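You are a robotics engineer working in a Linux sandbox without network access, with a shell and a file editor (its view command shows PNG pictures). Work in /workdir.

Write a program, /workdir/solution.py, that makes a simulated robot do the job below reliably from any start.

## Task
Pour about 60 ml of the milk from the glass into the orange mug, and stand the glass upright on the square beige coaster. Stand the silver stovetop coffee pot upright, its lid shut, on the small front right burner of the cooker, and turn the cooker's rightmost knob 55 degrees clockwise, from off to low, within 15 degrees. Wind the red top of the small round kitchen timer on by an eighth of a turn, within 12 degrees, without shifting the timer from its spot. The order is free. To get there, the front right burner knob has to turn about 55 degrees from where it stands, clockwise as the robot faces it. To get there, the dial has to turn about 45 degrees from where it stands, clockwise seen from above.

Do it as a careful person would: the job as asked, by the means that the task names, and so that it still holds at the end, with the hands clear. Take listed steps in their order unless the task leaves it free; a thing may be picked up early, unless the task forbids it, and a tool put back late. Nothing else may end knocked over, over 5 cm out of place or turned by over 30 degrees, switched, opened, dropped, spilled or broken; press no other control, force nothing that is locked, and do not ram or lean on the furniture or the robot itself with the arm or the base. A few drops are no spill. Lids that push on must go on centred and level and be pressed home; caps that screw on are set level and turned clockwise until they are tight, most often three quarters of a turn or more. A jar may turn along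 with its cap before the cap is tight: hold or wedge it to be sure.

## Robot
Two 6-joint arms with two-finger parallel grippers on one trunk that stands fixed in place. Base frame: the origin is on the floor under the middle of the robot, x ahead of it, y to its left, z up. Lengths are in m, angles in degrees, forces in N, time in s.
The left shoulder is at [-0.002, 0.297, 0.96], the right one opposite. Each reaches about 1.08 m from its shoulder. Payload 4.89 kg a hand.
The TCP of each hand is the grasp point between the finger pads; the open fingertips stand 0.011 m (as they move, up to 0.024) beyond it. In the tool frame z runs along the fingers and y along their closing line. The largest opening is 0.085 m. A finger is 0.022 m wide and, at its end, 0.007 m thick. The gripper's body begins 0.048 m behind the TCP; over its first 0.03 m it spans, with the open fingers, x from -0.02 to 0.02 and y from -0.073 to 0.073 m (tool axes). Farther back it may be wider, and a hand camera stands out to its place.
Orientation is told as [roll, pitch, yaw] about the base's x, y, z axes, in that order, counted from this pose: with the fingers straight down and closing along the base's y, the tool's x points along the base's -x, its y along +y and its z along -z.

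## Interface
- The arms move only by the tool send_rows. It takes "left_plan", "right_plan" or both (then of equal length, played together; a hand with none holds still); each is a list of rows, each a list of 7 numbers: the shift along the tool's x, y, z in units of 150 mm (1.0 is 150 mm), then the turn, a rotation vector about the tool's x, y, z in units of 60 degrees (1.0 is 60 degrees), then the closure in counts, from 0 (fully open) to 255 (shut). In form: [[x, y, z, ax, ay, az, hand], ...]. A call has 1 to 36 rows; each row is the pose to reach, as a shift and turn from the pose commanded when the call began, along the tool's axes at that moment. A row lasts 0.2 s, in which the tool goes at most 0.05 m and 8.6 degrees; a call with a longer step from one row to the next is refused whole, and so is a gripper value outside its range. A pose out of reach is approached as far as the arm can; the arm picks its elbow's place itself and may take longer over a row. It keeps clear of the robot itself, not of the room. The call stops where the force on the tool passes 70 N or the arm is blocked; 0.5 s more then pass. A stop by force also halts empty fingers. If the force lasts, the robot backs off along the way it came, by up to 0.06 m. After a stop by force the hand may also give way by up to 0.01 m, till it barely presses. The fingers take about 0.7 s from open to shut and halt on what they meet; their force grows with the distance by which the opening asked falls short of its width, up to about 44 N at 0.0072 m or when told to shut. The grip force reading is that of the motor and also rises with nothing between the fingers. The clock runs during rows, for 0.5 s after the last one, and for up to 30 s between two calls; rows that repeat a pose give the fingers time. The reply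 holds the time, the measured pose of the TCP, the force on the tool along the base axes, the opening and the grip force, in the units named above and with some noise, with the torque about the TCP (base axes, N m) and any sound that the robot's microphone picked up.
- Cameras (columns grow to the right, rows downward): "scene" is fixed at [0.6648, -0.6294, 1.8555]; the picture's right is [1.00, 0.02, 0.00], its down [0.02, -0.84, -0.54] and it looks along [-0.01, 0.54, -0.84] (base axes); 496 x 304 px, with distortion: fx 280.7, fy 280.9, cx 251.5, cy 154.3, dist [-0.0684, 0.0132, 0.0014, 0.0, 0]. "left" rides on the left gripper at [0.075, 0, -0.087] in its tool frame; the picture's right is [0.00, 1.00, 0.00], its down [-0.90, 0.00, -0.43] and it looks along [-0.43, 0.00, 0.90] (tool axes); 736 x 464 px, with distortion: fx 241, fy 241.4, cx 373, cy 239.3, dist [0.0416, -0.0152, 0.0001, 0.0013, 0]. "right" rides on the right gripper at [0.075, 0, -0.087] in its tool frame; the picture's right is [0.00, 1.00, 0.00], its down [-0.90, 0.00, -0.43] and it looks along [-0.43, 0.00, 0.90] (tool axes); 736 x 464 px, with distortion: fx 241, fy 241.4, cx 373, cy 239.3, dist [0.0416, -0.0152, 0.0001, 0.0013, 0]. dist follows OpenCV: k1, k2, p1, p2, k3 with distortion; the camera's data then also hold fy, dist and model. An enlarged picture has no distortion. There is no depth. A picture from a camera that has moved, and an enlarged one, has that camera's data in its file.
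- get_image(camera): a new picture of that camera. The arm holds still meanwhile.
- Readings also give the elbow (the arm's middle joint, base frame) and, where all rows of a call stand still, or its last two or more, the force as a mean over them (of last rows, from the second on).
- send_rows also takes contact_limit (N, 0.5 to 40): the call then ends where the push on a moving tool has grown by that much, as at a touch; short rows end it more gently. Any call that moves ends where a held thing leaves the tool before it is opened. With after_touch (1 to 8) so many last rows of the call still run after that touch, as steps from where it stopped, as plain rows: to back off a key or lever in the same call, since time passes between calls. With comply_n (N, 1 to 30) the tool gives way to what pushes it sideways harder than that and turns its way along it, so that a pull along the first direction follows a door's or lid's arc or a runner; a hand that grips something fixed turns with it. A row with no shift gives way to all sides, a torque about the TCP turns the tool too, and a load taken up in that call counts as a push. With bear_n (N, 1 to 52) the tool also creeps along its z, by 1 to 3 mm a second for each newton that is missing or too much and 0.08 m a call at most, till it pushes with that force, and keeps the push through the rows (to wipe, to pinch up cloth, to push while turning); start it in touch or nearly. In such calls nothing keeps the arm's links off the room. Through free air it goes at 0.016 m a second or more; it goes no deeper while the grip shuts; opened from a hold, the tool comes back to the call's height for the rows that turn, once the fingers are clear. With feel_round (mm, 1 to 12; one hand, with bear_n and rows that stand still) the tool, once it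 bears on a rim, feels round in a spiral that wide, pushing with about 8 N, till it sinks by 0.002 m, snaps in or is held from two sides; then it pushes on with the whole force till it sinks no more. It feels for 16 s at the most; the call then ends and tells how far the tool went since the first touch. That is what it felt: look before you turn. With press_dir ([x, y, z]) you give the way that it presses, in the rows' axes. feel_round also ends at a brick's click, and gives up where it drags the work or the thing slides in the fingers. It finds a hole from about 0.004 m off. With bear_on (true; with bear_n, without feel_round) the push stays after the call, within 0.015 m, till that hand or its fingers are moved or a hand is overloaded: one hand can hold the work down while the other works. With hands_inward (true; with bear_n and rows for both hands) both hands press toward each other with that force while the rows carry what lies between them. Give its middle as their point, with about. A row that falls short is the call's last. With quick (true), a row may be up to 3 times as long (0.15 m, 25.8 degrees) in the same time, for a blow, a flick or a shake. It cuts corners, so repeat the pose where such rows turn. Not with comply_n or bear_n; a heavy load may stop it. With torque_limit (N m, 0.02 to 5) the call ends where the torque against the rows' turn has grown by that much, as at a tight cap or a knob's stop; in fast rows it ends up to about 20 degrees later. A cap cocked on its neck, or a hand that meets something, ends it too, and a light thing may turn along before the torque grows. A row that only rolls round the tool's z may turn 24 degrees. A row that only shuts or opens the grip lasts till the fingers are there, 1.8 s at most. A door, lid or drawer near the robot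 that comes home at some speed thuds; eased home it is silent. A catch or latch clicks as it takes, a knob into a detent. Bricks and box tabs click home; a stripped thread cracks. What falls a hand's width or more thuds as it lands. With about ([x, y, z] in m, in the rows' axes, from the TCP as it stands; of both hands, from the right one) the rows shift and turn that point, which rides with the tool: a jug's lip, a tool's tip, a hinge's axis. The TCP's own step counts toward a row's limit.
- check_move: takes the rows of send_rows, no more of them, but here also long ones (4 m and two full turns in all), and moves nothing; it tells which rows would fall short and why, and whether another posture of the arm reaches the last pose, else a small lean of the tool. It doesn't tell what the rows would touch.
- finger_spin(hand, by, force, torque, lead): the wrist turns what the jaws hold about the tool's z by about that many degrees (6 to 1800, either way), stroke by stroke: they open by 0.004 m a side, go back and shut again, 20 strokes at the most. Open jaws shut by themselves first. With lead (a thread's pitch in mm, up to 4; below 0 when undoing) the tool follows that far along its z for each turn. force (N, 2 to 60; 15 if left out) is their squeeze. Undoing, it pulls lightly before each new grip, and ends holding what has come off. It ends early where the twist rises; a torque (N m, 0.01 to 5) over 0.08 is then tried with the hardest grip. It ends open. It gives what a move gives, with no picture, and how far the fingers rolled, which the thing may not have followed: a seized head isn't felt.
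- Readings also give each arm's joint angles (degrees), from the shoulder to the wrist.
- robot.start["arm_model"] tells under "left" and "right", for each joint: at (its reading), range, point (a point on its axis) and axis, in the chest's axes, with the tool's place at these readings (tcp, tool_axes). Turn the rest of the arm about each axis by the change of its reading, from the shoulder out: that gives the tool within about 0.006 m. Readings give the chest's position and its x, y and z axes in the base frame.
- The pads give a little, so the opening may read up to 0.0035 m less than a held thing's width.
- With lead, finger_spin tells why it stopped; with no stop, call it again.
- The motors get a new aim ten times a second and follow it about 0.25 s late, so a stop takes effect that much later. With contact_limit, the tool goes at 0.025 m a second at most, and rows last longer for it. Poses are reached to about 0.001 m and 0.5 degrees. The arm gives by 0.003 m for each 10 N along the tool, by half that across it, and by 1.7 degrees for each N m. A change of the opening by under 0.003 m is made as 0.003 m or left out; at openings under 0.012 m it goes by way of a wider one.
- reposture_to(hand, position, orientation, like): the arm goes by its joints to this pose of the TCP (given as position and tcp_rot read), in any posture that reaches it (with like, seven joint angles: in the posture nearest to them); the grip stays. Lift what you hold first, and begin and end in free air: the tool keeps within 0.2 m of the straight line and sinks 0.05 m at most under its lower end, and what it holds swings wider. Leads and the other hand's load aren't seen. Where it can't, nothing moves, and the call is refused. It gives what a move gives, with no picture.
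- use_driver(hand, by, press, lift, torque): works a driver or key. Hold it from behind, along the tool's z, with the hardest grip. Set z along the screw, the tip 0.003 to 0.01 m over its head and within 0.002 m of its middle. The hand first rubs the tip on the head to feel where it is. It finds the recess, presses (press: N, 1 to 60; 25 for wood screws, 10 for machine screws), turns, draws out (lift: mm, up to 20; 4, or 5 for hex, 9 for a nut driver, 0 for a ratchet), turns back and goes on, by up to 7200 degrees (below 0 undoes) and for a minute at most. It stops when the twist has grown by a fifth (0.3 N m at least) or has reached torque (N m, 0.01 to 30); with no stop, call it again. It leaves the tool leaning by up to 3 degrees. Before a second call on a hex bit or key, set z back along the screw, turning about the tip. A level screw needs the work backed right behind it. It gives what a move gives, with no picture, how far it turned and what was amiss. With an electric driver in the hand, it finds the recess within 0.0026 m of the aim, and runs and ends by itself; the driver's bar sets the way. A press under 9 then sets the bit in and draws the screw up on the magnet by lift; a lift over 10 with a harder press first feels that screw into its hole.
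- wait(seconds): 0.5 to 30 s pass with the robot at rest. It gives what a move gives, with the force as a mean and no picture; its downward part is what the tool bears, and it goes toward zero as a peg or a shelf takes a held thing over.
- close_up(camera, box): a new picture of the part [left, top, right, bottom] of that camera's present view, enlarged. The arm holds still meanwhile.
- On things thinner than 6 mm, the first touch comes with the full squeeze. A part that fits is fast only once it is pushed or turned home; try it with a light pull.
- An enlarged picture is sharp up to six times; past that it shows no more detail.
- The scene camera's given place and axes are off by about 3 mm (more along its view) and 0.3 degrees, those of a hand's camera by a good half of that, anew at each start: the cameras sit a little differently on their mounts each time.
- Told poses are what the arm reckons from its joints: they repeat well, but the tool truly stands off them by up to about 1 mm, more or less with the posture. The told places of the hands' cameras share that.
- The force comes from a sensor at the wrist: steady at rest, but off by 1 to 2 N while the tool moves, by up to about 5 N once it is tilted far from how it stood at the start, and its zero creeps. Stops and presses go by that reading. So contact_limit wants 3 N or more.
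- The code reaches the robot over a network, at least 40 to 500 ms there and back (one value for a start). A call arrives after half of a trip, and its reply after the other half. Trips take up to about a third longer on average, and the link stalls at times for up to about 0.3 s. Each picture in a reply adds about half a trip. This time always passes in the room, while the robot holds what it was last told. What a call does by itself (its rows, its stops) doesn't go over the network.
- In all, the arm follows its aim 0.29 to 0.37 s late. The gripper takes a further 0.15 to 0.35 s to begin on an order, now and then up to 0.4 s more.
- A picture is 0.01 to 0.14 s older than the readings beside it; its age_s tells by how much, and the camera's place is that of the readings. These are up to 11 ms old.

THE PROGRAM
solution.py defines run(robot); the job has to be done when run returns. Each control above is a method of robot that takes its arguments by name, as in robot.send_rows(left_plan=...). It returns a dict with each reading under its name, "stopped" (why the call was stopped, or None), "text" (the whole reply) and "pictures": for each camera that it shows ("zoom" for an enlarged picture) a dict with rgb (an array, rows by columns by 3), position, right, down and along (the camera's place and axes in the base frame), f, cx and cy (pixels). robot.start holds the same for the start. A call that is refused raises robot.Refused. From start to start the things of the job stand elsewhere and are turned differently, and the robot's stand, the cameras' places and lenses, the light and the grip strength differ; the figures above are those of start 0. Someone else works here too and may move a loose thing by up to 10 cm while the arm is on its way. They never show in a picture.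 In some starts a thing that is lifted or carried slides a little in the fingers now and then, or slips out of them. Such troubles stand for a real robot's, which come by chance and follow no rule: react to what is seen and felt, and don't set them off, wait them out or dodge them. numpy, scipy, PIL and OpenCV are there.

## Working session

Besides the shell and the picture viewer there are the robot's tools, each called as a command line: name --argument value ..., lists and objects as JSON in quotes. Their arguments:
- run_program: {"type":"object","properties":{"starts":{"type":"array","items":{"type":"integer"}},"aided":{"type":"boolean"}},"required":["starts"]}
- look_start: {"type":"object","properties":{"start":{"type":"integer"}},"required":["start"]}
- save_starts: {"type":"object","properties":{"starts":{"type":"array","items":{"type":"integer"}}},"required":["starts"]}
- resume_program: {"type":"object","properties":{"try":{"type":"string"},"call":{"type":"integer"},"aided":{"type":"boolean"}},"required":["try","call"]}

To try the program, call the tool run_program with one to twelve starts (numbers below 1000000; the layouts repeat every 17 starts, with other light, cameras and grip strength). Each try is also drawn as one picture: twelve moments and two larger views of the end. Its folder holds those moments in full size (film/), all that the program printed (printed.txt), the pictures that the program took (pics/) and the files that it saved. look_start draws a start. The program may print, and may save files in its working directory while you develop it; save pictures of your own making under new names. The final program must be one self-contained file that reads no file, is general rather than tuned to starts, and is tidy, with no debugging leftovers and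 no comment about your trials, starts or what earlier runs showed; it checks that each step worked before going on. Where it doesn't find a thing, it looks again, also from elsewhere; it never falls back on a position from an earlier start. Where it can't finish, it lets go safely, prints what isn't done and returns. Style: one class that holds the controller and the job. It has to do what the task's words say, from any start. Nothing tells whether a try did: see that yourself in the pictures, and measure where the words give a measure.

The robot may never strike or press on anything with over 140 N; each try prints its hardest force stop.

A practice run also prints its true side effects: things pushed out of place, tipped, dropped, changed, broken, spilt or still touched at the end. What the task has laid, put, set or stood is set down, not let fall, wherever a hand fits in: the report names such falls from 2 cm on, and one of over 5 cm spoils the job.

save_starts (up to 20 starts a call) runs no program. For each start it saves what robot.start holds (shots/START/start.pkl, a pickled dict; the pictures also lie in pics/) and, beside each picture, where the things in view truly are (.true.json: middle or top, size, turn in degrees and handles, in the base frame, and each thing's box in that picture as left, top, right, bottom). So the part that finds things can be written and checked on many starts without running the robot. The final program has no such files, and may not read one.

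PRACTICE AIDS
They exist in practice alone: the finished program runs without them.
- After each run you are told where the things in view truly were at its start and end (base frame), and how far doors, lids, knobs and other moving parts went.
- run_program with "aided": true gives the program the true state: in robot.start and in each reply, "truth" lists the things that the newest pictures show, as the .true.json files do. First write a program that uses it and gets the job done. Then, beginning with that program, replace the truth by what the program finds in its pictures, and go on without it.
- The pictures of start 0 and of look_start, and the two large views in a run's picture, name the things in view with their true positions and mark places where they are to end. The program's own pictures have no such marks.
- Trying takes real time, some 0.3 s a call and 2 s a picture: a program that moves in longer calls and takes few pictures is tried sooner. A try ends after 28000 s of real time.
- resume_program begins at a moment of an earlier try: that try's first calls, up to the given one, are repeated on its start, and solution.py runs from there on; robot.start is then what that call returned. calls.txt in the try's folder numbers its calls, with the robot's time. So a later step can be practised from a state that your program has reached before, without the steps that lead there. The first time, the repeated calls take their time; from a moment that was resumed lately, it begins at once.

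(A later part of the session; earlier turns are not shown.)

View /tmp/m0.png

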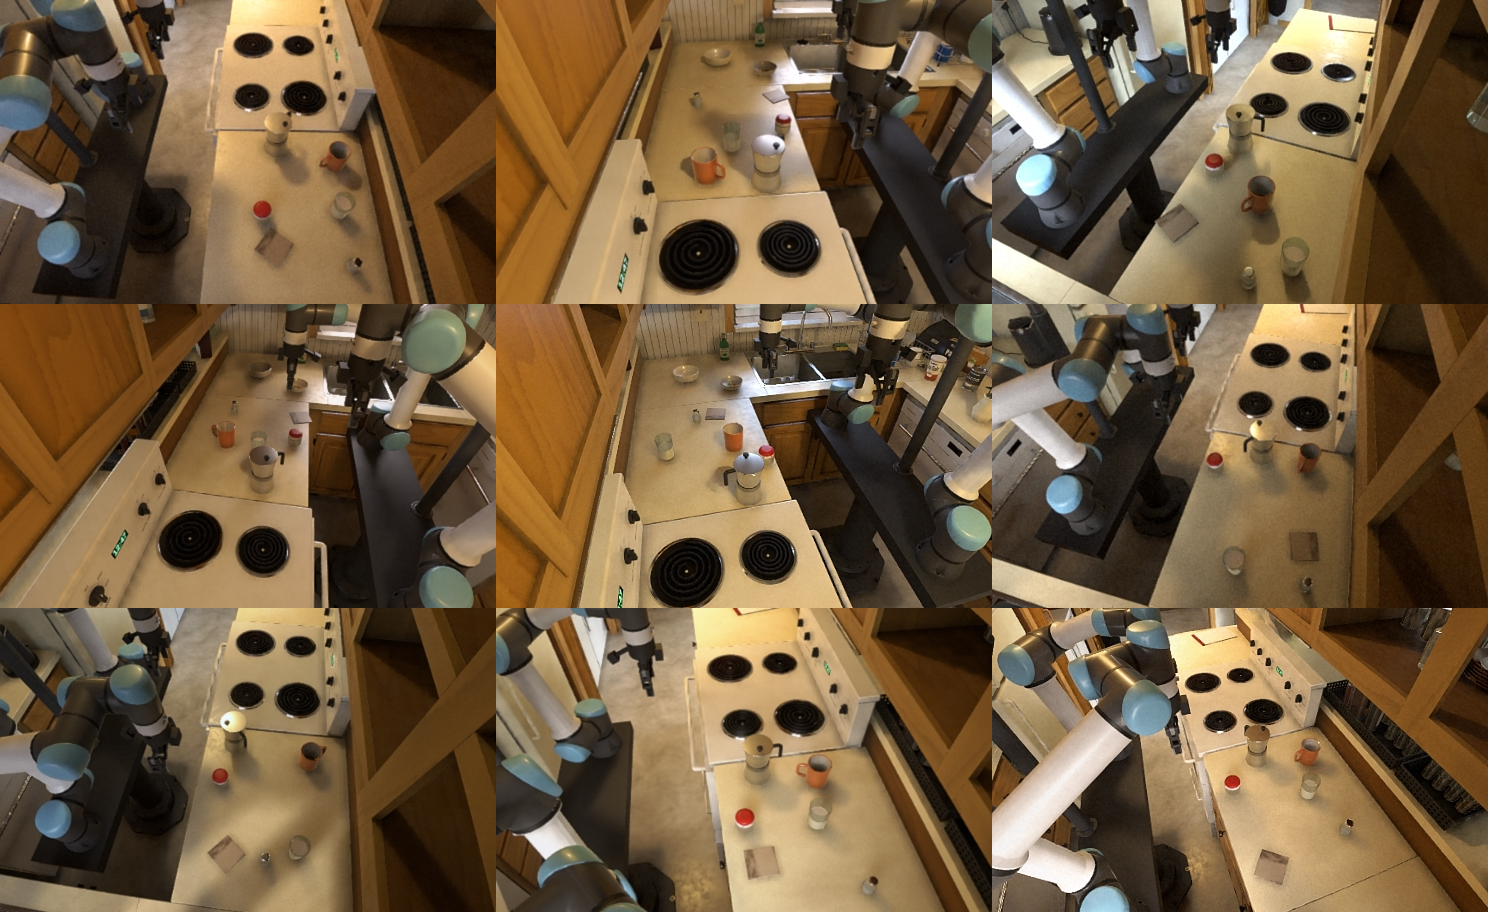

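View /tmp/m1.png

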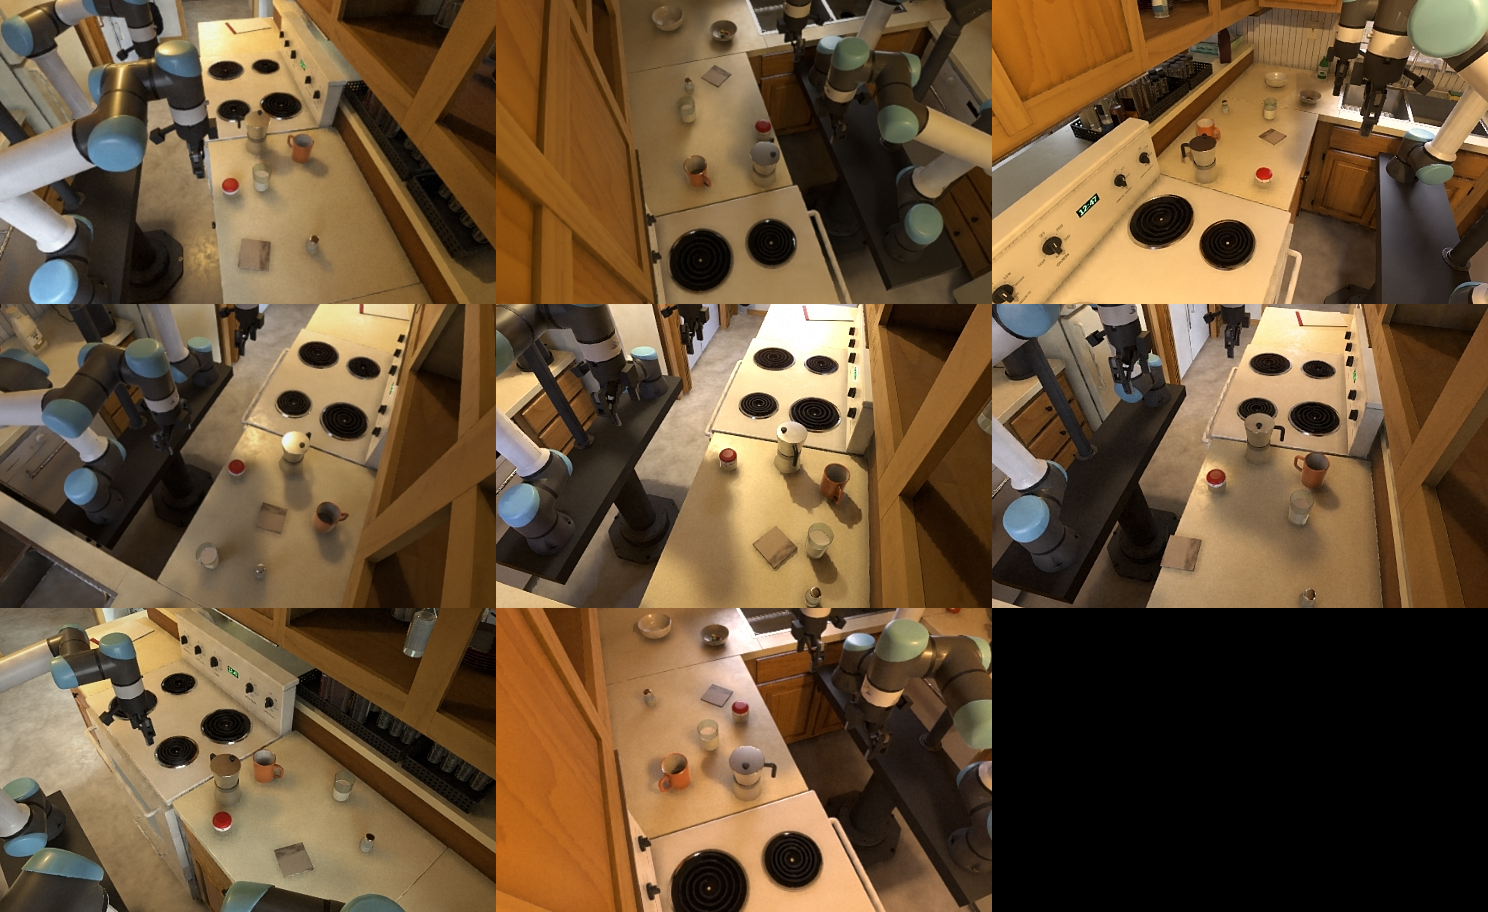

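```bash
cd /workdir; python3 -c "
import cv2,numpy as np
a=[cv2.resize(cv2.imread(f'shots/{s}/pics/000_scene.png'),None,fx=2,fy=2,interpolation=cv2.INTER_CUBIC) for s in (11,15,3,8)]
cv2.imwrite('/tmp/a.png',np.vstack([np.hstack(a[:2]),np.hstack(a[2:])]))
a=[cv2.imread(f'shots/{s}/pics/000_{c}.png')[::-1,::-1] for s,c in ((3,'left'),(3,'right'),(14,'left'),(15,'right'))]
cv2.imwrite('/tmp/b.png',np.vstack([np.hstack(a[:2]),np.hstack(a[2:])]))
"; cat shots/1/pics/000_scene.true.json
```

```text
{"time_s": 0.0, "things": [{"name": "milk glass", "centre": [0.727, -0.095, 0.96], "size": [0.068, 0.066, 0.1], "yaw": 95.0, "tilt": 0, "foot_top_z": [0.91, 1.01], "box": [226, 122, 245, 153]}, {"name": "mug", "centre": [0.803, 0.053, 0.958], "size": [0.119, 0.08, 0.095], "yaw": 146.0, "tilt": 0, "foot_top_z": [0.91, 1.005], "handles": [[0.759, 0.083, 0.964]], "box": [195, 147, 230, 184]}, {"name": "coaster", "centre": [0.507, -0.453, 0.913], "size": [0.095, 0.095, 0.007], "yaw": 115.0, "tilt": 0, "foot_top_z": [0.91, 0.917], "box": [266, 89, 294, 104]}, {"name": "stovetop coffee pot", "centre": [0.611, 0.072, 0.985], "size": [0.138, 0.1, 0.151], "yaw": -133.0, "tilt": 0, "foot_top_z": [0.91, 1.061], "handles": [[0.57, 0.028, 1.023]], "box": [255, 135, 289, 193]}, {"name": "front right burner", "top": [0.595, 0.33, 0.928], "size": [0.144, 0.144], "yaw": -90.0}, {"name": "front right burner knob", "centre": [0.955, 0.21, 1.05], "handles": [[0.947, 0.21, 1.05]], "moves": "turns", "axis": [1.0, 0.0, 0.0], "pivot": [0.965, 0.21, 1.05], "now": 0.0, "shut_open": [0.0, 165.0], "box": [146, 180, 159, 195]}, {"name": "dial", "centre": [0.522, -0.194, 0.958], "moves": "turns", "axis": [0.0, 0.0, -1.0], "pivot": [0.522, -0.194, 0.949], "now": 0.0, "shut_open": [0.0, 355.0], "box": [279, 114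, 295, 128]}, {"name": "kitchen timer", "centre": [0.522, -0.194, 0.927], "size": [0.062, 0.062, 0.034], "yaw": 99.0, "tilt": 0, "foot_top_z": [0.91, 0.944], "box": [279, 123, 295, 135]}, {"name": "stovetop coffee pot lid", "centre": [0.623, 0.087, 1.065], "handles": [[0.604, 0.105, 1.081]], "moves": "turns", "axis": [0.68, 0.73, 0.0], "pivot": [0.662, 0.051, 1.063], "now": -0.0, "shut_open": [0.0, 105.0], "box": [255, 134, 289, 158]}]}
```

View /tmp/a.png

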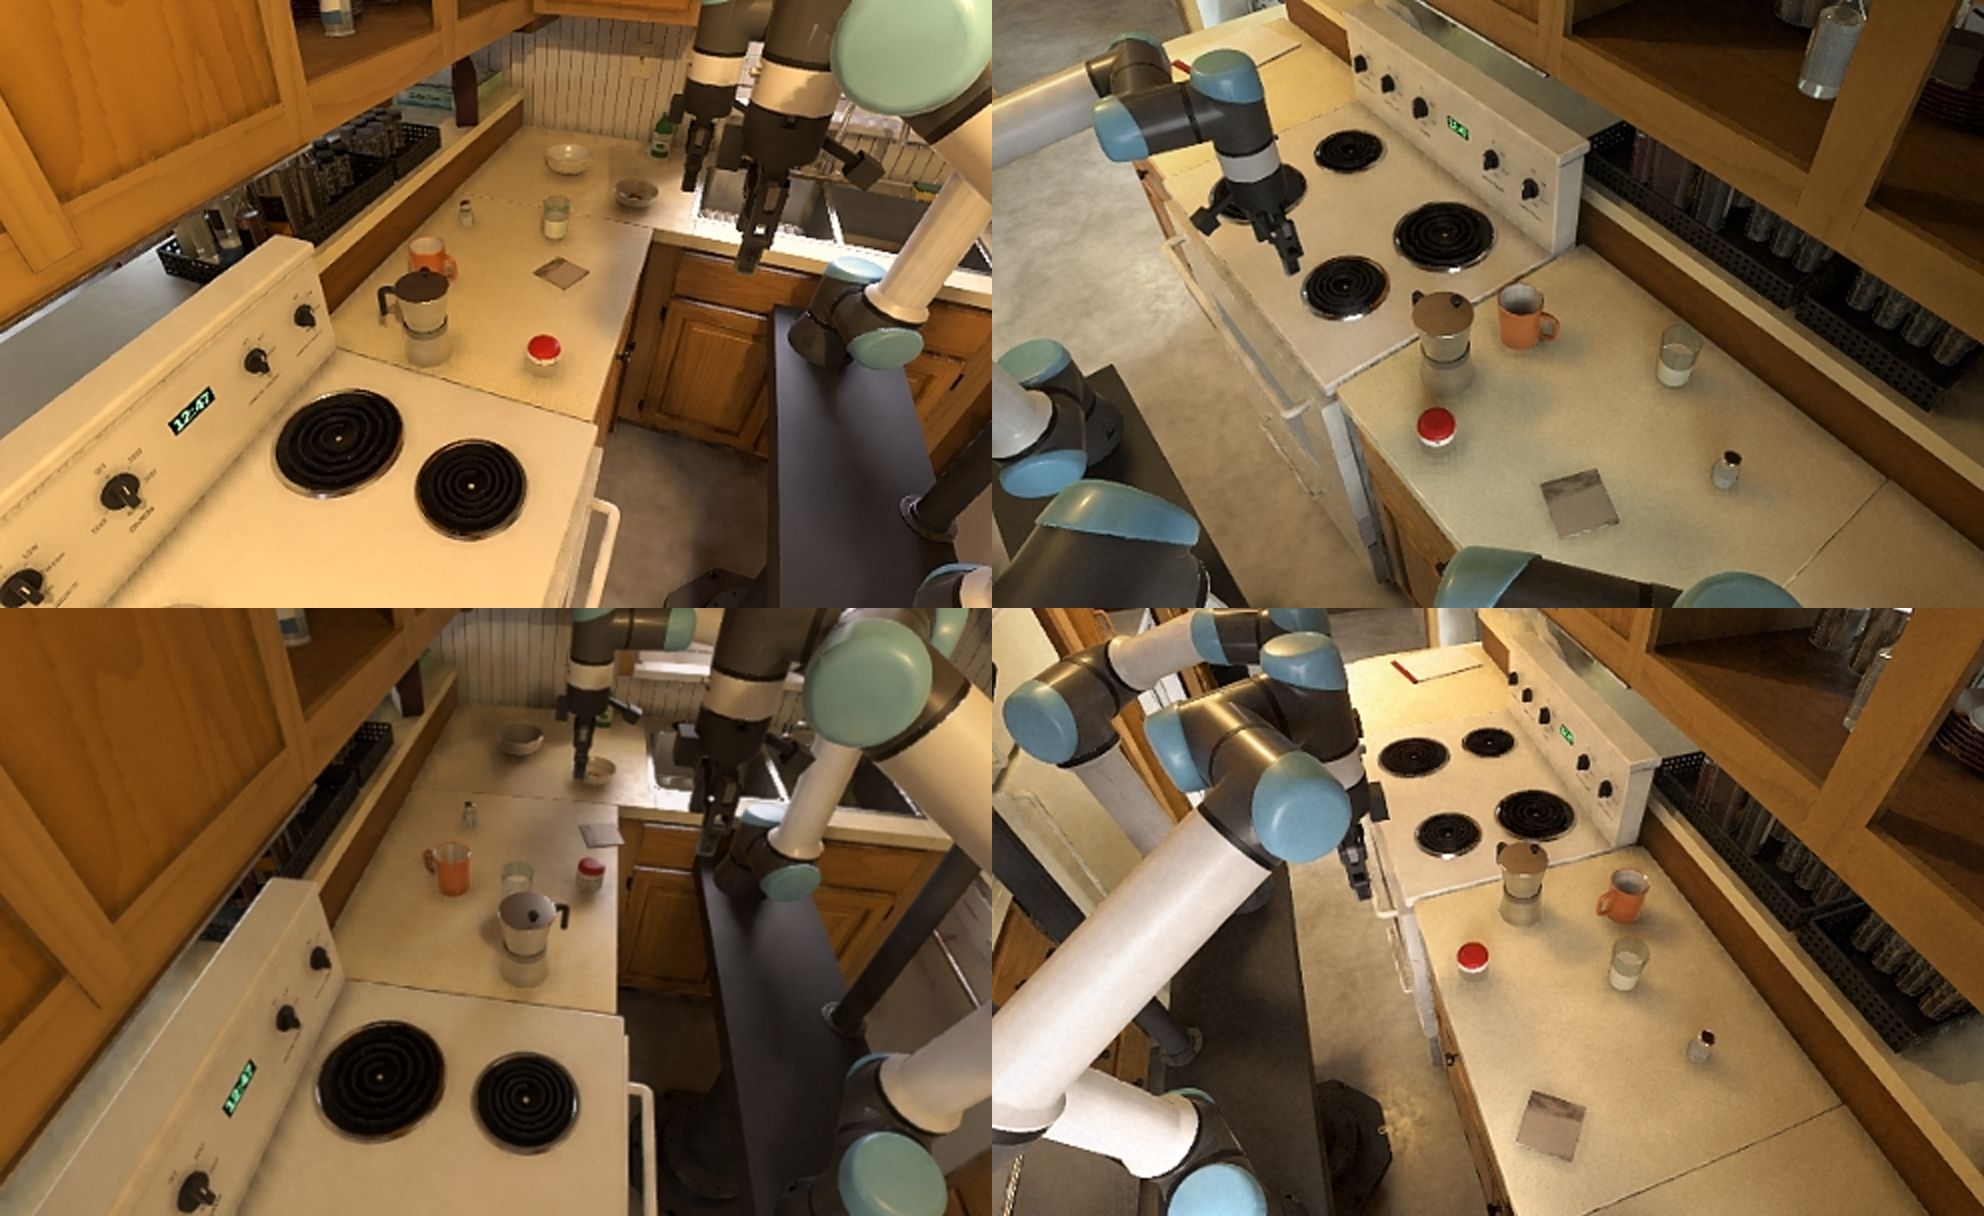

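View /tmp/b.png

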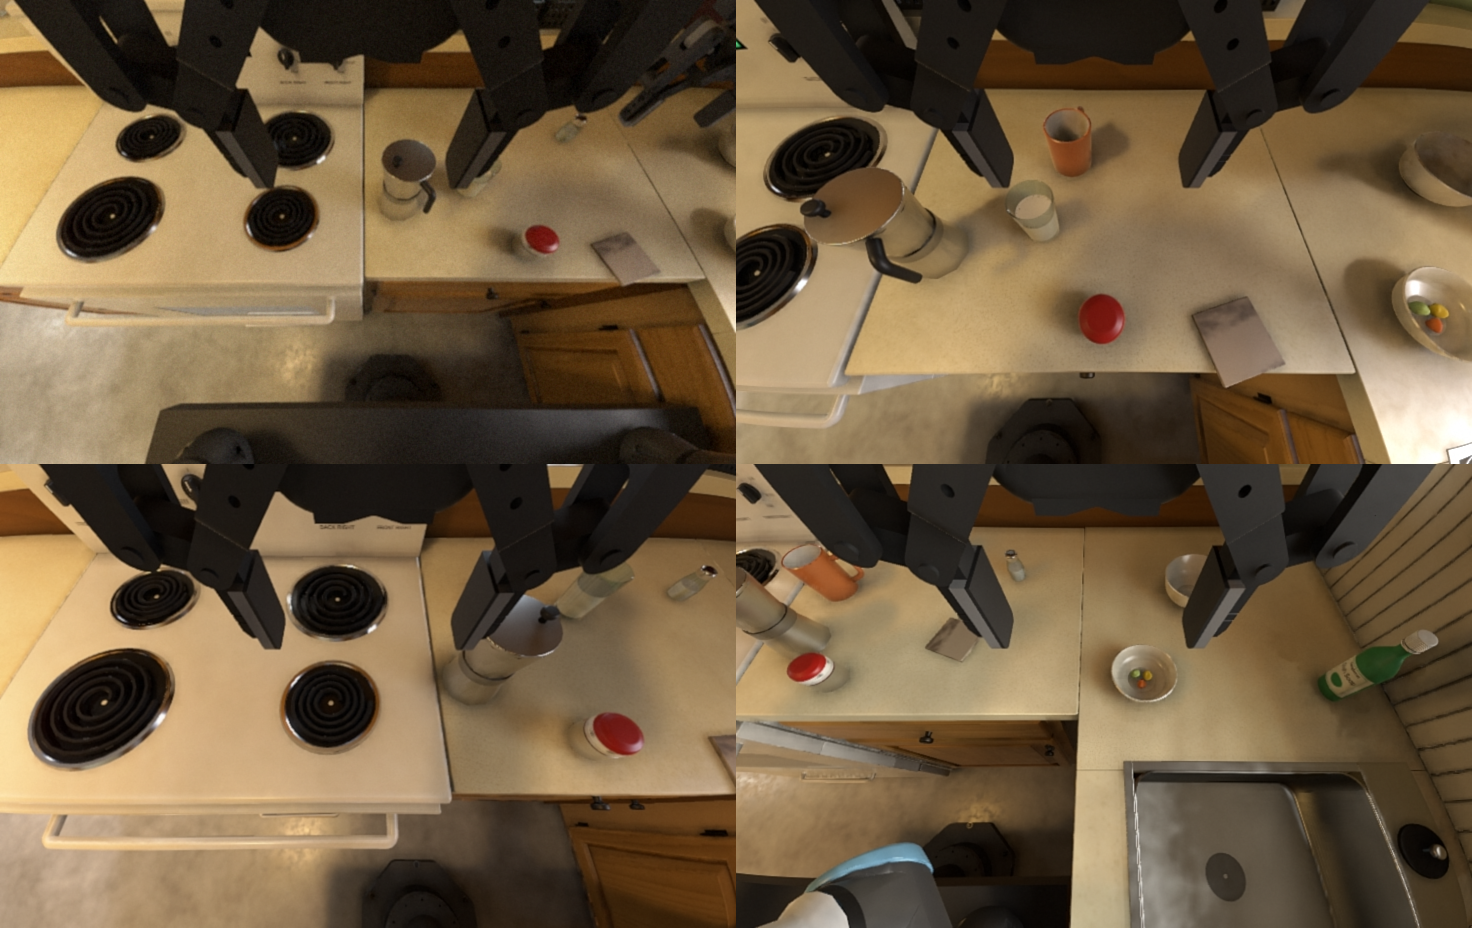

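```bash
mkdir -p /workdir/dev && cd /workdir && cat > dev/base.py <<'EOF'
import numpy as np, pickle, time
from scipy.spatial.transform import Rotation as Rot
R0 = np.diag([-1.0, 1.0, -1.0])
def rpy2R(rpy): return Rot.from_euler('xyz', rpy, degrees=True).as_matrix() @ R0
def R2rpy(R): return Rot.from_matrix(R @ R0.T).as_euler('xyz', degrees=True)
def project(pic, P):
    P = np.asarray(P, float) - pic['position']
    z = P @ pic['along']; x = P @ pic['right'] / z; y = P @ pic['down'] / z
    d = pic.get('dist')
    if d is not None:
        r2 = x*x+y*y; k = 1 + d[0]*r2 + d[1]*r2*r2 + d[4]*r2**3
        x, y = x*k + 2*d[2]*x*y + d[3]*(r2+2*x*x), y*k + d[2]*(r2+2*y*y) + 2*d[3]*x*y
    return np.stack([pic['f']*x+pic['cx'], pic.get('fy', pic['f'])*y+pic['cy']], -1)
class Ctl:
    def __init__(s, robot):
        s.r = robot; s.last = robot.start; s.cmd = {}; s.grip = {'left': 0, 'right': 0}; s.n = 0
        for h in ('left', 'right'): s.sync(h)
    def pose(s, h): return np.array(s.last[h+'_position']), rpy2R(s.last[h+'_tcp_rot'])
    def sync(s, h): s.cmd[h] = s.pose(h)
    def move(s, h, p=None, R=None, grip=None, v=0.04, w=8.0, hold=0, **kw):
        p0, Ra = s.cmd[h]
        p = p0 if p is None else np.array(p, float); R = Ra if R is None else R
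        if grip is not None: s.grip[h] = grip
        rv = Rot.from_matrix(Ra.T @ R).as_rotvec()
        n = max(1, int(np.ceil(max(np.linalg.norm(p-p0)/v, np.degrees(np.linalg.norm(rv))/w))))
        path = [(p0+(p-p0)*k/n, Ra @ Rot.from_rotvec(rv*k/n).as_matrix()) for k in range(1, n+1)]
        return s.follow(h, path + [path[-1]]*hold, **kw)
    def follow(s, h, path, **kw):
        for i in range(0, len(path), 36):
            p0, Ra = s.cmd[h]
            rows = [[*(Ra.T @ (p-p0)/0.15), *(np.degrees(Rot.from_matrix(Ra.T @ R).as_rotvec())/60), s.grip[h]] for p, R in path[i:i+36]]
            rows = [[float(x) for x in r] for r in rows]
            s.last = s.r.send_rows(**{h+'_plan': rows}, **kw)
            s.cmd[h] = path[i:i+36][-1]
            if s.last['stopped']:
                print('STOPPED', s.last['stopped']); s.sync(h); break
        return s.last
    def save(s, name, obj):
        pickle.dump(obj, open(name+'.pkl', 'wb'))
    def zoom(s, cam, pic, P, half):
        c = project(pic, P); 
        W, H = pic['rgb'].shape[1], pic['rgb'].shape[0]
        box = [int(max(0, c[0]-half)), int(max(0, c[1]-half)), int(min(W, c[0]+half)), int(min(H, c[1]+half))]
        r = s.r.close_up(camera=cam, box=box)
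        return r
EOF
cat dev/base.py > solution.py; cat >> solution.py <<'EOF'
def run(robot):
    c = Ctl(robot)
    print(robot.start.keys(), type(robot.start.get('truth')))
    print(robot.start.get('truth'))
    print([a for a in dir(robot) if not a.startswith('_')])
    T = {t['name']: t for t in robot.start['truth']}
    t0 = time.time()
    r = c.move('right', [0.45, -0.25, 1.3], rpy2R([0, -28, 0]))
    print(time.time()-t0, r.keys(), r['pictures'].keys()); print(r['text'])
    t0 = time.time()
    r = robot.get_image(camera='right'); print(time.time()-t0, r.keys()); print(r['text'])
    pic = r['pictures']['right']
    for n, half in (('milk glass', 30), ('mug', 35), ('stovetop coffee pot', 60), ('kitchen timer', 25), ('coaster', 35)):
        t0 = time.time()
        z = c.zoom('right', pic, T[n]['centre'], half)
        print(n, time.time()-t0, {k: (v if k != 'rgb' else v.shape) for k, v in z['pictures']['zoom'].items()})
    print(z['text'])
    t0 = time.time()
    z = robot.close_up(camera='right', box=[100, 0, 636, 290])
    print(time.time()-t0, {k: (v if k != 'rgb' else v.shape) for k, v in z['pictures']['zoom'].items()})
    for i in range(5):
        t0 = time.time()
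        r = robot.wait(seconds=2); print(time.time()-t0, r['t'], r['right_wrist_force'], r['right_wrist_torque'], r['left_wrist_force'])
    print(r['text'])
    r = robot.check_move(right_plan=[[0, 0, 3, 0, 0, 0, 0], [0, 0, 6, 0, 0, 0, 0]]); print(r)
    r = robot.reposture_to(hand='left', position=[0.6, 0.3, 1.2], orientation=[0, -60, 0]); print(r['text'])
    r = robot.get_image(camera='left')
    r = robot.get_image(camera='scene')
EOF
```

```text
(no output)
```

run_program --starts '[0]' --aided true

```text
start 0: the program ran to its end; ended at 24 s after 17 calls; force stops 0; side effects: none; picture: runs/002_start0/film.png
truly, at the start (base frame, m): milk glass middle [0.96, -0.265, 0.96], turned 173.0 degrees; mug middle [0.956, -0.074, 0.958], turned -154.0 degrees; coaster middle [0.732, -0.392, 0.913], turned 144.0 degrees; stovetop coffee pot middle [0.757, 0.025, 0.985], turned 54.0 degrees; front right burner top [0.645, 0.28, 0.928], turned -90.0 degrees; front right burner knob middle [1.005, 0.16, 1.05], turned to 0.0 degrees (shut 0.0, open 165.0); dial middle [0.691, -0.279, 0.958], turned to 0.0 degrees (shut 0.0, open 355.0); kitchen timer middle [0.691, -0.279, 0.927], turned -5.0 degrees
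truly, at the end (base frame, m): milk glass middle [0.96, -0.265, 0.96], turned 173.0 degrees; mug middle [0.956, -0.074, 0.958], turned -154.0 degrees; coaster middle [0.732, -0.392, 0.913], turned 144.0 degrees; stovetop coffee pot middle [0.757, 0.025, 0.985], turned 54.0 degrees; front right burner top [0.645, 0.28, 0.928], turned -90.0 degrees; front right burner knob middle [1.005, 0.16, 1.05], turned to 0.0 degrees (shut 0.0, open 165.0); dial middle [0.691, -0.279, 0.958], turned to 0.0 degrees (shut 0.0, open 355.0); kitchen timer middle [0.691, -0.279, 0.927], turned -5.0 degrees; stovetop coffee pot lid middle [0.747, 0.008, 1.065], turned to -0.0 degrees (shut 0.0, open 105.0); back right burner knob middle [1.005, 0.28, 1.05], turned to 0.0 degrees (shut 0.0, open 165.0)
truly, parts that move: front right burner knob turns from 0 (shut) to 165 (open) degrees: 0 at the start, 0 to 0 on the way, 0 at the end; dial turns from 0 (shut) to 355 (open) degrees: 0 at the start, 0 to 0 on the way, 0 at the end; stovetop coffee pot lid turns from 0 (shut) to 105 (open) degrees: -0 at the start, -0 to -0 on the way, -0 at the end; back right burner knob turns from 0 (shut) to 165 (open) degrees: 0 at the start, 0 to 0 on the way, 0 at the end
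01, -0.2499, 1.3004]
right_tcp_rot: [-0.2, -27.9, -0.2]
right_wrist_force: [0.5, 2.0, -2.0]
right_mean force: [0.49, 2.05, -2.12]
right_wrist_torque: [-0.23, -0.07, -0.11]
right_finger_gap: 0.0851
right_grip_force: 0.0
right_joint angles: [7.4, -23.0, 0.0, 95.7, 100.4, 93.7, 6.7]
right_elbow: [-0.1059, -0.435, 1.351]
chest position: [-0.0, -0.0001, 0.9602]
chest axes: [[1.0, 0.0, 0.0], [0.0, 1.0, 0.0], [0.0, 0.0, 1.0]]
{'stopped': None, 'text': 'every row is in reach', 'every row is in reach': '', 'truth': [{'name': 'milk glass', 'centre': [0.96, -0.265, 0.96], 'size': [0.068, 0.066, 0.1], 'yaw': 173.0, 'tilt': 0, 'foot_top_z': [0.91, 1.01]}, {'name': 'mug', 'centre': [0.956, -0.074, 0.958], 'size': [0.119, 0.08, 0.095], 'yaw': -154.0, 'tilt': 0, 'foot_top_z': [0.91, 1.005], 'handles': [[0.909, -0.097, 0.964]]}, {'name': 'coaster', 'centre': [0.732, -0.392, 0.913], 'size': [0.095, 0.095, 0.007], 'yaw': 144.0, 'tilt': 0, 'foot_top_z': [0.91, 0.917]}, {'name': 'stovetop coffee pot', 'centre': [0.757, 0.025, 0.985], 'size': [0.138, 0.1, 0.151], 'yaw': 54.0, 'tilt': 0, 'foot_top_z': [0.91, 1.061], 'handles': [[0.793, 0.073, 1.023]]}, {'name': 'front right burner', 'top': [0.645, 0.28, 0.928], 'size': [0.144, 0.144], 'yaw': -90.0}, {'name': 'front right burner knob', 'centre': [1.005, 0.16, 1.05], 'handles': [[0.997, 0.16, 1.05]], 'moves': 'turns', 'axis': [1.0, 0.0, 0.0], 'pivot': [1.015, 0.16, 1.05], 'now': 0.0, 'shut_open': [0.0, 165.0]}, {'name': 'dial', 'centre': [0.691, -0.279, 0.958], 'moves': 'turns', 'axis': [0.0, 0.0, -1.0], 'pivot': [0.691, -0.279, 0.949], 'now': 0.0, 'shut_open': [0.0, 355.0]}, {'name': 'kitchen timer', 'centre': [0.691, -0.279, 0.927], 'size': [0.062, 0.062, 0.034], 'yaw': -5.0, 'tilt': 0, 'foot_top_z': [0.91, 0.944]}], 'pictures': {}}
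t: 22.6
left_position: [0.6002, 0.2999, 1.2001]
left_tcp_rot: [-0.1, -59.9, -0.1]
left_wrist_force: [-0.1, -0.5, -0.5]
left_wrist_torque: [0.11, -0.12, 0.09]
left_finger_gap: 0.0851
left_grip_force: 0.0
left_joint angles: [-2.5, -12.4, 0.0, 123.3, 170.8, 87.6, -1.3]
left_elbow: [-0.031, 0.4088, 1.3749]
right_position: [0.4502, -0.2498, 1.3004]
right_tcp_rot: [-0.2, -27.9, -0.2]
right_wrist_force: [1.0, 1.7, -1.7]
right_wrist_torque: [-0.21, 0.02, -0.08]
right_finger_gap: 0.0851
right_grip_force: 0.0
right_joint angles: [7.4, -23.0, 0.0, 95.7, 100.4, 93.7, 6.7]
right_elbow: [-0.1059, -0.435, 1.351]
chest position: [-0.0, -0.0001, 0.9602]
chest axes: [[1.0, 0.0, 0.0], [0.0, 1.0, 0.0], [0.0, 0.0, 1.0]]
```

```bash
cd /workdir; ls runs/002_start0 runs/002_start0/*; cat runs/002_start0/calls.txt; cut -c1-700 runs/002_start0/printed.txt
```

```text
runs/002_start0/calls.txt
runs/002_start0/film.png
runs/002_start0/printed.txt
runs/002_start0/solution.py

runs/002_start0:
calls.txt
film
film.png
pics
printed.txt
solution.py

runs/002_start0/film:
00_0s.png
01_0s.png
02_8s.png
03_8s.png
04_13s.png
05_13s.png
06_19s.png
07_19s.png
08_23s.png
09_23s.png
10_24s.png
11_24s.png

runs/002_start0/pics:
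000_left.json
000_left.png
000_right.json
000_right.png
000_scene.json
000_scene.png
002_right.json
002_right.png
003_zoom.json
003_zoom.png
004_zoom.json
004_zoom.png
005_zoom.json
005_zoom.png
006_zoom.json
006_zoom.png
007_zoom.json
007_zoom.png
008_zoom.json
008_zoom.png
019_left.json
019_left.png
020_scene.json
020_scene.png
1 1.6 s send_rows
2 1.9 s get_image
3 2.4 s close_up
4 2.9 s close_up
5 3.4 s close_up
6 3.9 s close_up
7 4.4 s close_up
8 4.8 s close_up
9 7.8 s wait
10 10.6 s wait
11 13.4 s wait
12 16.3 s wait
13 19.1 s wait
14 19.4 s check_move
15 22.6 s reposture_to
16 23.0 s get_image
17 23.5 s get_image
dict_keys(['stopped', 'text', 't', 'left_position', 'left_tcp_rot', 'left_wrist_force', 'left_wrist_torque', 'left_finger_gap', 'left_grip_force', 'left_joint angles', 'left_elbow', 'right_position', 'right_tcp_rot', 'right_wrist_force', 'right_wrist_torque', 'right_finger_gap', 'right_grip_force', 'right_joint angles', 'right_elbow', 'chest position', 'chest axes', 'truth', 'pictures', 'arm_model']) <class 'list'>
[{'name': 'milk glass', 'centre': [0.96, -0.265, 0.96], 'size': [0.068, 0.066, 0.1], 'yaw': 173.0, 'tilt': 0, 'foot_top_z': [0.91, 1.01]}, {'name': 'mug', 'centre': [0.956, -0.074, 0.958], 'size': [0.119, 0.08, 0.095], 'yaw': -154.0, 'tilt': 0, 'foot_top_z': [0.91, 1.005], 'handles': [[0.909, -0.097, 0.964]]}, {'name': 'coaster', 'centre': [0.732, -0.392, 0.913], 'size': [0.095, 0.095, 0.007], 'yaw': 144.0, 'tilt': 0, 'foot_top_z': [0.91, 0.917]}, {'name': 'stovetop coffee pot', 'centre': [0.757, 0.025, 0.985], 'size': [0.138, 0.1, 0.151], 'yaw': 54.0, 'tilt': 0, 'foot_top_z': [0.91, 1.061], 'handles': [[0.793, 0.073, 1.023]]}, {'name': 'front right burner', 'top': [0.645, 0.28, 0.928], 'siz
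['Refused', 'start']
2.5084900856018066 dict_keys(['stopped', 'text', 't', 'left_position', 'left_tcp_rot', 'left_wrist_force', 'left_wrist_torque', 'left_finger_gap', 'left_grip_force', 'left_joint angles', 'left_elbow', 'right_position', 'right_tcp_rot', 'right_wrist_force', 'right_wrist_torque', 'right_finger_gap', 'right_grip_force', 'right_joint angles', 'right_elbow', "right joints allow a turn about the tool's z of", 'chest position', 'chest axes', 'truth', 'pictures']) dict_keys([])
t: 1.6
left_position: [0.3709, 0.1144, 1.3059]
left_tcp_rot: [0.0, 0.0, 0.0]
left_wrist_force: [0.2, 0.2, 0.2]
left_wrist_torque: [-0.05, 0.04, -0.01]
left_finger_gap: 0.0851
left_grip_force: 0.2
left_joint angles: [26.6, -5.5, 0.0, 70.7, 65.2, 90.0, 26.6]
left_elbow: [0.0201, 0.432, 1.383]
right_position: [0.4503, -0.2499, 1.3007]
right_tcp_rot: [-0.1, -27.7, -0.2]
right_wrist_force: [0.7, 1.9, -1.9]
right_wrist_torque: [-0.22, -0.06, -0.12]
right_finger_gap: 0.0851
right_grip_force: 0.0
right_joint angles: [7.3, -23.0, 0.0, 95.5, 100.1, 93.5, 6.6]
right_elbow: [-0.1049, -0.434, 1.351]
right joints allow a turn about the tool's z of: [160.0, -180.0]
chest position: [-0.0, 0.0, 0.9602]
chest axes: [[1.0, -0.0001, 0.0], [0.0001, 1.0, -0.0001], [0.0, 0.0001, 1.0]]
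2.0149271488189697 dict_keys(['stopped', 'text', 'taken', 'truth', 'pictures'])
taken
milk glass 1.8442378044128418 {'position': array([ 0.3419, -0.2491,  1.3422]), 'right': array([ 0.0036,  1.    , -0.0024]), 'down': array([ 5.951e-01, -1.000e-04,  8.037e-01]), 'along': array([ 0.8036, -0.0043, -0.5951]), 'f': 1857.0, 'cx': 406.3, 'cy': 78.9, 'age_s': 0.126, 'rgb': (461, 736, 3)}
mug 1.4773445129394531 {'position': array([ 0.3419, -0.2491,  1.3422]), 'right': array([ 0.0036,  1.    , -0.0023]), 'down': array([ 5.951e-01, -3.000e-04,  8.036e-01]), 'along': array([ 0.8036, -0.0042, -0.5951]), 'f': 1593.9, 'cx': -19.6, 'cy': 107.4, 'age_s': 0.117, 'rgb': (461, 736, 3)}
stovetop coffee pot 1.629796028137207 {'position': array([ 0.3419, -0.2491,  1.3422]), 'right': array([ 0.0035,  1.    , -0.0023]), 'down': array([ 5.952e-01, -2.000e-04,  8.036e-01]), 'along': array([ 0.8036, -0.0042, -0.5952]), 'f': 933.0, 'cx': -99.9, 'cy': 300.4, 'age_s': 0.122, 'rgb': (461, 736, 3)}
kitchen timer 2.0007553100585938 {'position': array([ 0.3419, -0.2491,  1.3422]), 'right': array([ 0.0036,  1.    , -0.0023]), 'down': array([ 5.952e-01, -3.000e-04,  8.036e-01]), 'along': array([ 0.8036, -0.0042, -0.5952]), 'f': 2241.4, 'cx': 488.5, 'cy': 769.4, 'age_s': 0.11, 'rgb': (461, 736, 3)}
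coaster 1.8628268241882324 {'position': array([ 0.3419, -0.2491,  1.3422]), 'right': array([ 0.0035,  1.    , -0.0023]), 'down': array([ 5.952e-01, -2.000e-04,  8.036e-01]), 'along': array([ 0.8036, -0.0042, -0.5952]), 'f': 1598.3, 'cx': 763.9, 'cy': 548.6, 'age_s': 0.135, 'rgb': (461, 736, 3)}
6.63 times; it has an f, cx and cy of its own
1.9613914489746094 {'position': array([ 0.3419, -0.2491,  1.3422]), 'right': array([ 0.0036,  1.    , -0.0023]), 'down': array([ 5.952e-01, -2.000e-04,  8.036e-01]), 'along': array([ 0.8036, -0.0042, -0.5952]), 'f': 337.3, 'cx': 377.3, 'cy': 359.7, 'age_s': 0.14, 'rgb': (461, 736, 3)}
5.040566682815552 7.8 [0.5, 2.0, -2.0] [-0.23, -0.07, -0.11] [0.1, 0.2, 0.2]
5.0971338748931885 10.6 [0.5, 2.2, -2.1] [-0.26, -0.08, -0.12] [0.2, 0.2, 0.2]
3.295819044113159 13.4 [0.5, 2.0, -2.1] [-0.23, -0.08, -0.1] [0.3, 0.1, 0.1]
3.609610080718994 16.3 [0.5, 1.9, -2.1] [-0.23, -0.08, -0.1] [0.3, 0.2, 0.2]
3.5409717559814453 19.1 [0.5, 2.0, -2.0] [-0.23, -0.07, -0.11] [0.4, 0.1, 0.2]
t: 19.1
left_position: [0.3709, 0.1143, 1.3058]
left_tcp_rot: [0.0, 0.0, 0.0]
left_wrist_force: [0.4, 0.1, 0.2]
left_mean force: [0.28, 0.07, 0.12]
left_wrist_torque: [-0.04, 0.06, -0.01]
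left_finger_gap: 0.0851
left_grip_force: 0.0
left_joint angles: [26.6, -5.5, 0.0, 70.7, 65.2, 90.0, 26.6]
left_elbow: [0.0201, 0.432, 1.383]
right_position: [0.4501, -0.2499, 1.3004]
right_tcp_rot: [-0.2, -27.9, -0.2]
right_wrist_force: [0.5, 2.0, -2.0]
right_mean force: [0.49, 2.05, -2.12]
right_wrist_torque: [-0.23, -0.07, -0.11]
right_finger_gap: 0.0851
right_grip_force: 0.0
right_joint angles: [7.4, -23.0, 0.0, 95.7, 100.4, 93.7, 6.7]
right_elbow: [-0.1059, -0.435, 1.351]
chest position: [-0.0, -0.0001, 0.9602]
chest axes: [[1.0, 0.0, 0.0], [0.0, 1.0, 0.0], [0.0, 0.0, 1.0]]
{'stopped': None, 'text': 'every row is in reach', 'every row is in reach': '', 'truth': [{'name': 'milk glass', 'centre': [0.96, -0.265, 0.96], 'size': [0.068, 0.066, 0.1], 'yaw': 173.0, 'tilt': 0, 'foot_top_z': [0.91, 1.01]}, {'name': 'mug', 'centre': [0.956, -0.074, 0.958], 'size': [0.119, 0.08, 0.095], 'yaw': -154.0, 'tilt': 0, 'foot_top_z': [0.91, 1.005], 'handles': [[0.909, -0.097, 0.964]]}, {'name': 'coaster', 'centre': [0.732, -0.392, 0.913], 'size': [0.095, 0.095, 0.007], 'yaw': 144.0, 'tilt': 0, 'foot_top_z': [0.91, 0.917]}, {'name': 'stovetop coffee pot', 'centre': [0.757, 0.025, 0.985], 'size': [0.138, 0.1, 0.151], 'yaw': 54.0, 'tilt': 0, 'foot_top_z': [0.91, 1.061], 'handles': [
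t: 22.6
left_position: [0.6002, 0.2999, 1.2001]
left_tcp_rot: [-0.1, -59.9, -0.1]
left_wrist_force: [-0.1, -0.5, -0.5]
left_wrist_torque: [0.11, -0.12, 0.09]
left_finger_gap: 0.0851
left_grip_force: 0.0
left_joint angles: [-2.5, -12.4, 0.0, 123.3, 170.8, 87.6, -1.3]
left_elbow: [-0.031, 0.4088, 1.3749]
right_position: [0.4502, -0.2498, 1.3004]
right_tcp_rot: [-0.2, -27.9, -0.2]
right_wrist_force: [1.0, 1.7, -1.7]
right_wrist_torque: [-0.21, 0.02, -0.08]
right_finger_gap: 0.0851
right_grip_force: 0.0
right_joint angles: [7.4, -23.0, 0.0, 95.7, 100.4, 93.7, 6.7]
right_elbow: [-0.1059, -0.435, 1.351]
chest position: [-0.0, -0.0001, 0.9602]
chest axes: [[1.0, 0.0, 0.0], [0.0, 1.0, 0.0], [0.0, 0.0, 1.0]]
```

View /workdir/runs/002_start0/film.png

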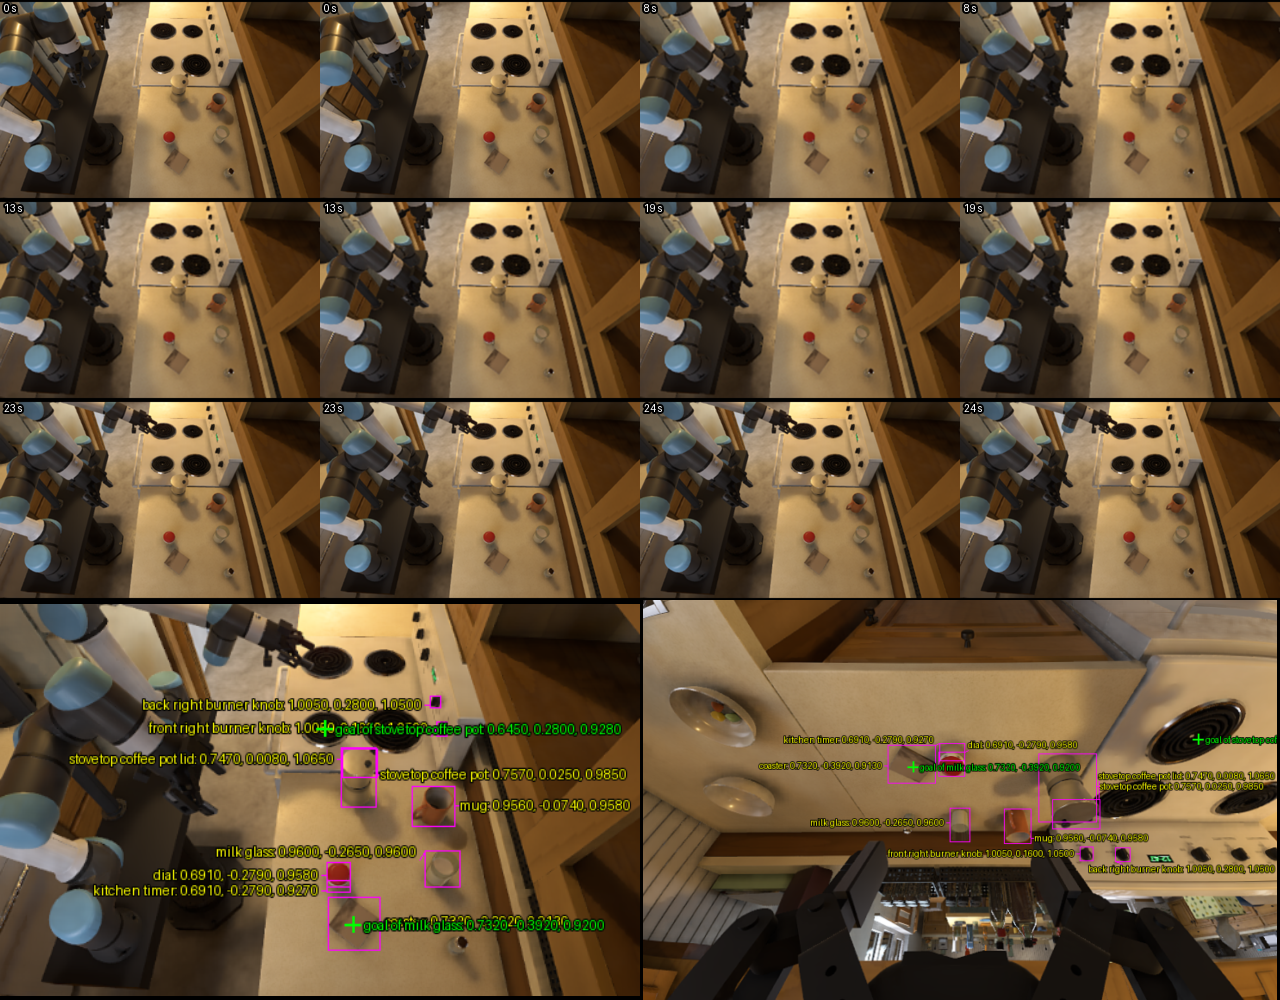

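```bash
cd /workdir; cat > dev/mont.py <<'EOF'
import sys,cv2,numpy as np
def mont(files,out,cols=2,flip=False,scale=1.0):
    ims=[cv2.imread(f) if isinstance(f,str) else f for f in files]
    H=max(i.shape[0] for i in ims); W=max(i.shape[1] for i in ims)
    L=[]
    for f,i in zip(files,ims):
        if flip: i=i[::-1,::-1]
        c=np.zeros((H,W,3),np.uint8); c[:i.shape[0],:i.shape[1]]=i
        if isinstance(f,str): cv2.putText(c,'/'.join(f.split('/')[-3:]),(5,15),0,0.5,(0,255,255),1)
        L.append(c)
    while len(L)%cols: L.append(np.zeros((H,W,3),np.uint8))
    m=np.vstack([np.hstack(L[i:i+cols]) for i in range(0,len(L),cols)])
    if scale!=1: m=cv2.resize(m,None,fx=scale,fy=scale,interpolation=cv2.INTER_AREA)
    cv2.imwrite(out,m)
if __name__=='__main__':
    a=sys.argv[1:]; flip='-f' in a; a=[x for x in a if x!='-f']
    mont(a[3:],a[0],int(a[1]),flip,float(a[2]))
EOF
python3 dev/mont.py /tmp/a.png 2 1 -f runs/002_start0/pics/00[3-8]_zoom.png; python3 dev/mont.py /tmp/b.png 2 1 -f runs/002_start0/pics/002_right.png runs/002_start0/pics/019_left.png; cat runs/002_start0/pics/003_zoom.json
```

```text
{"position": [0.3419, -0.2491, 1.3422], "right": [0.0036, 1.0, -0.0024], "down": [0.5951, -0.0001, 0.8037], "along": [0.8036, -0.0043, -0.5951], "f": 1857.0, "cx": 406.3, "cy": 78.9, "age_s": 0.126}
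```

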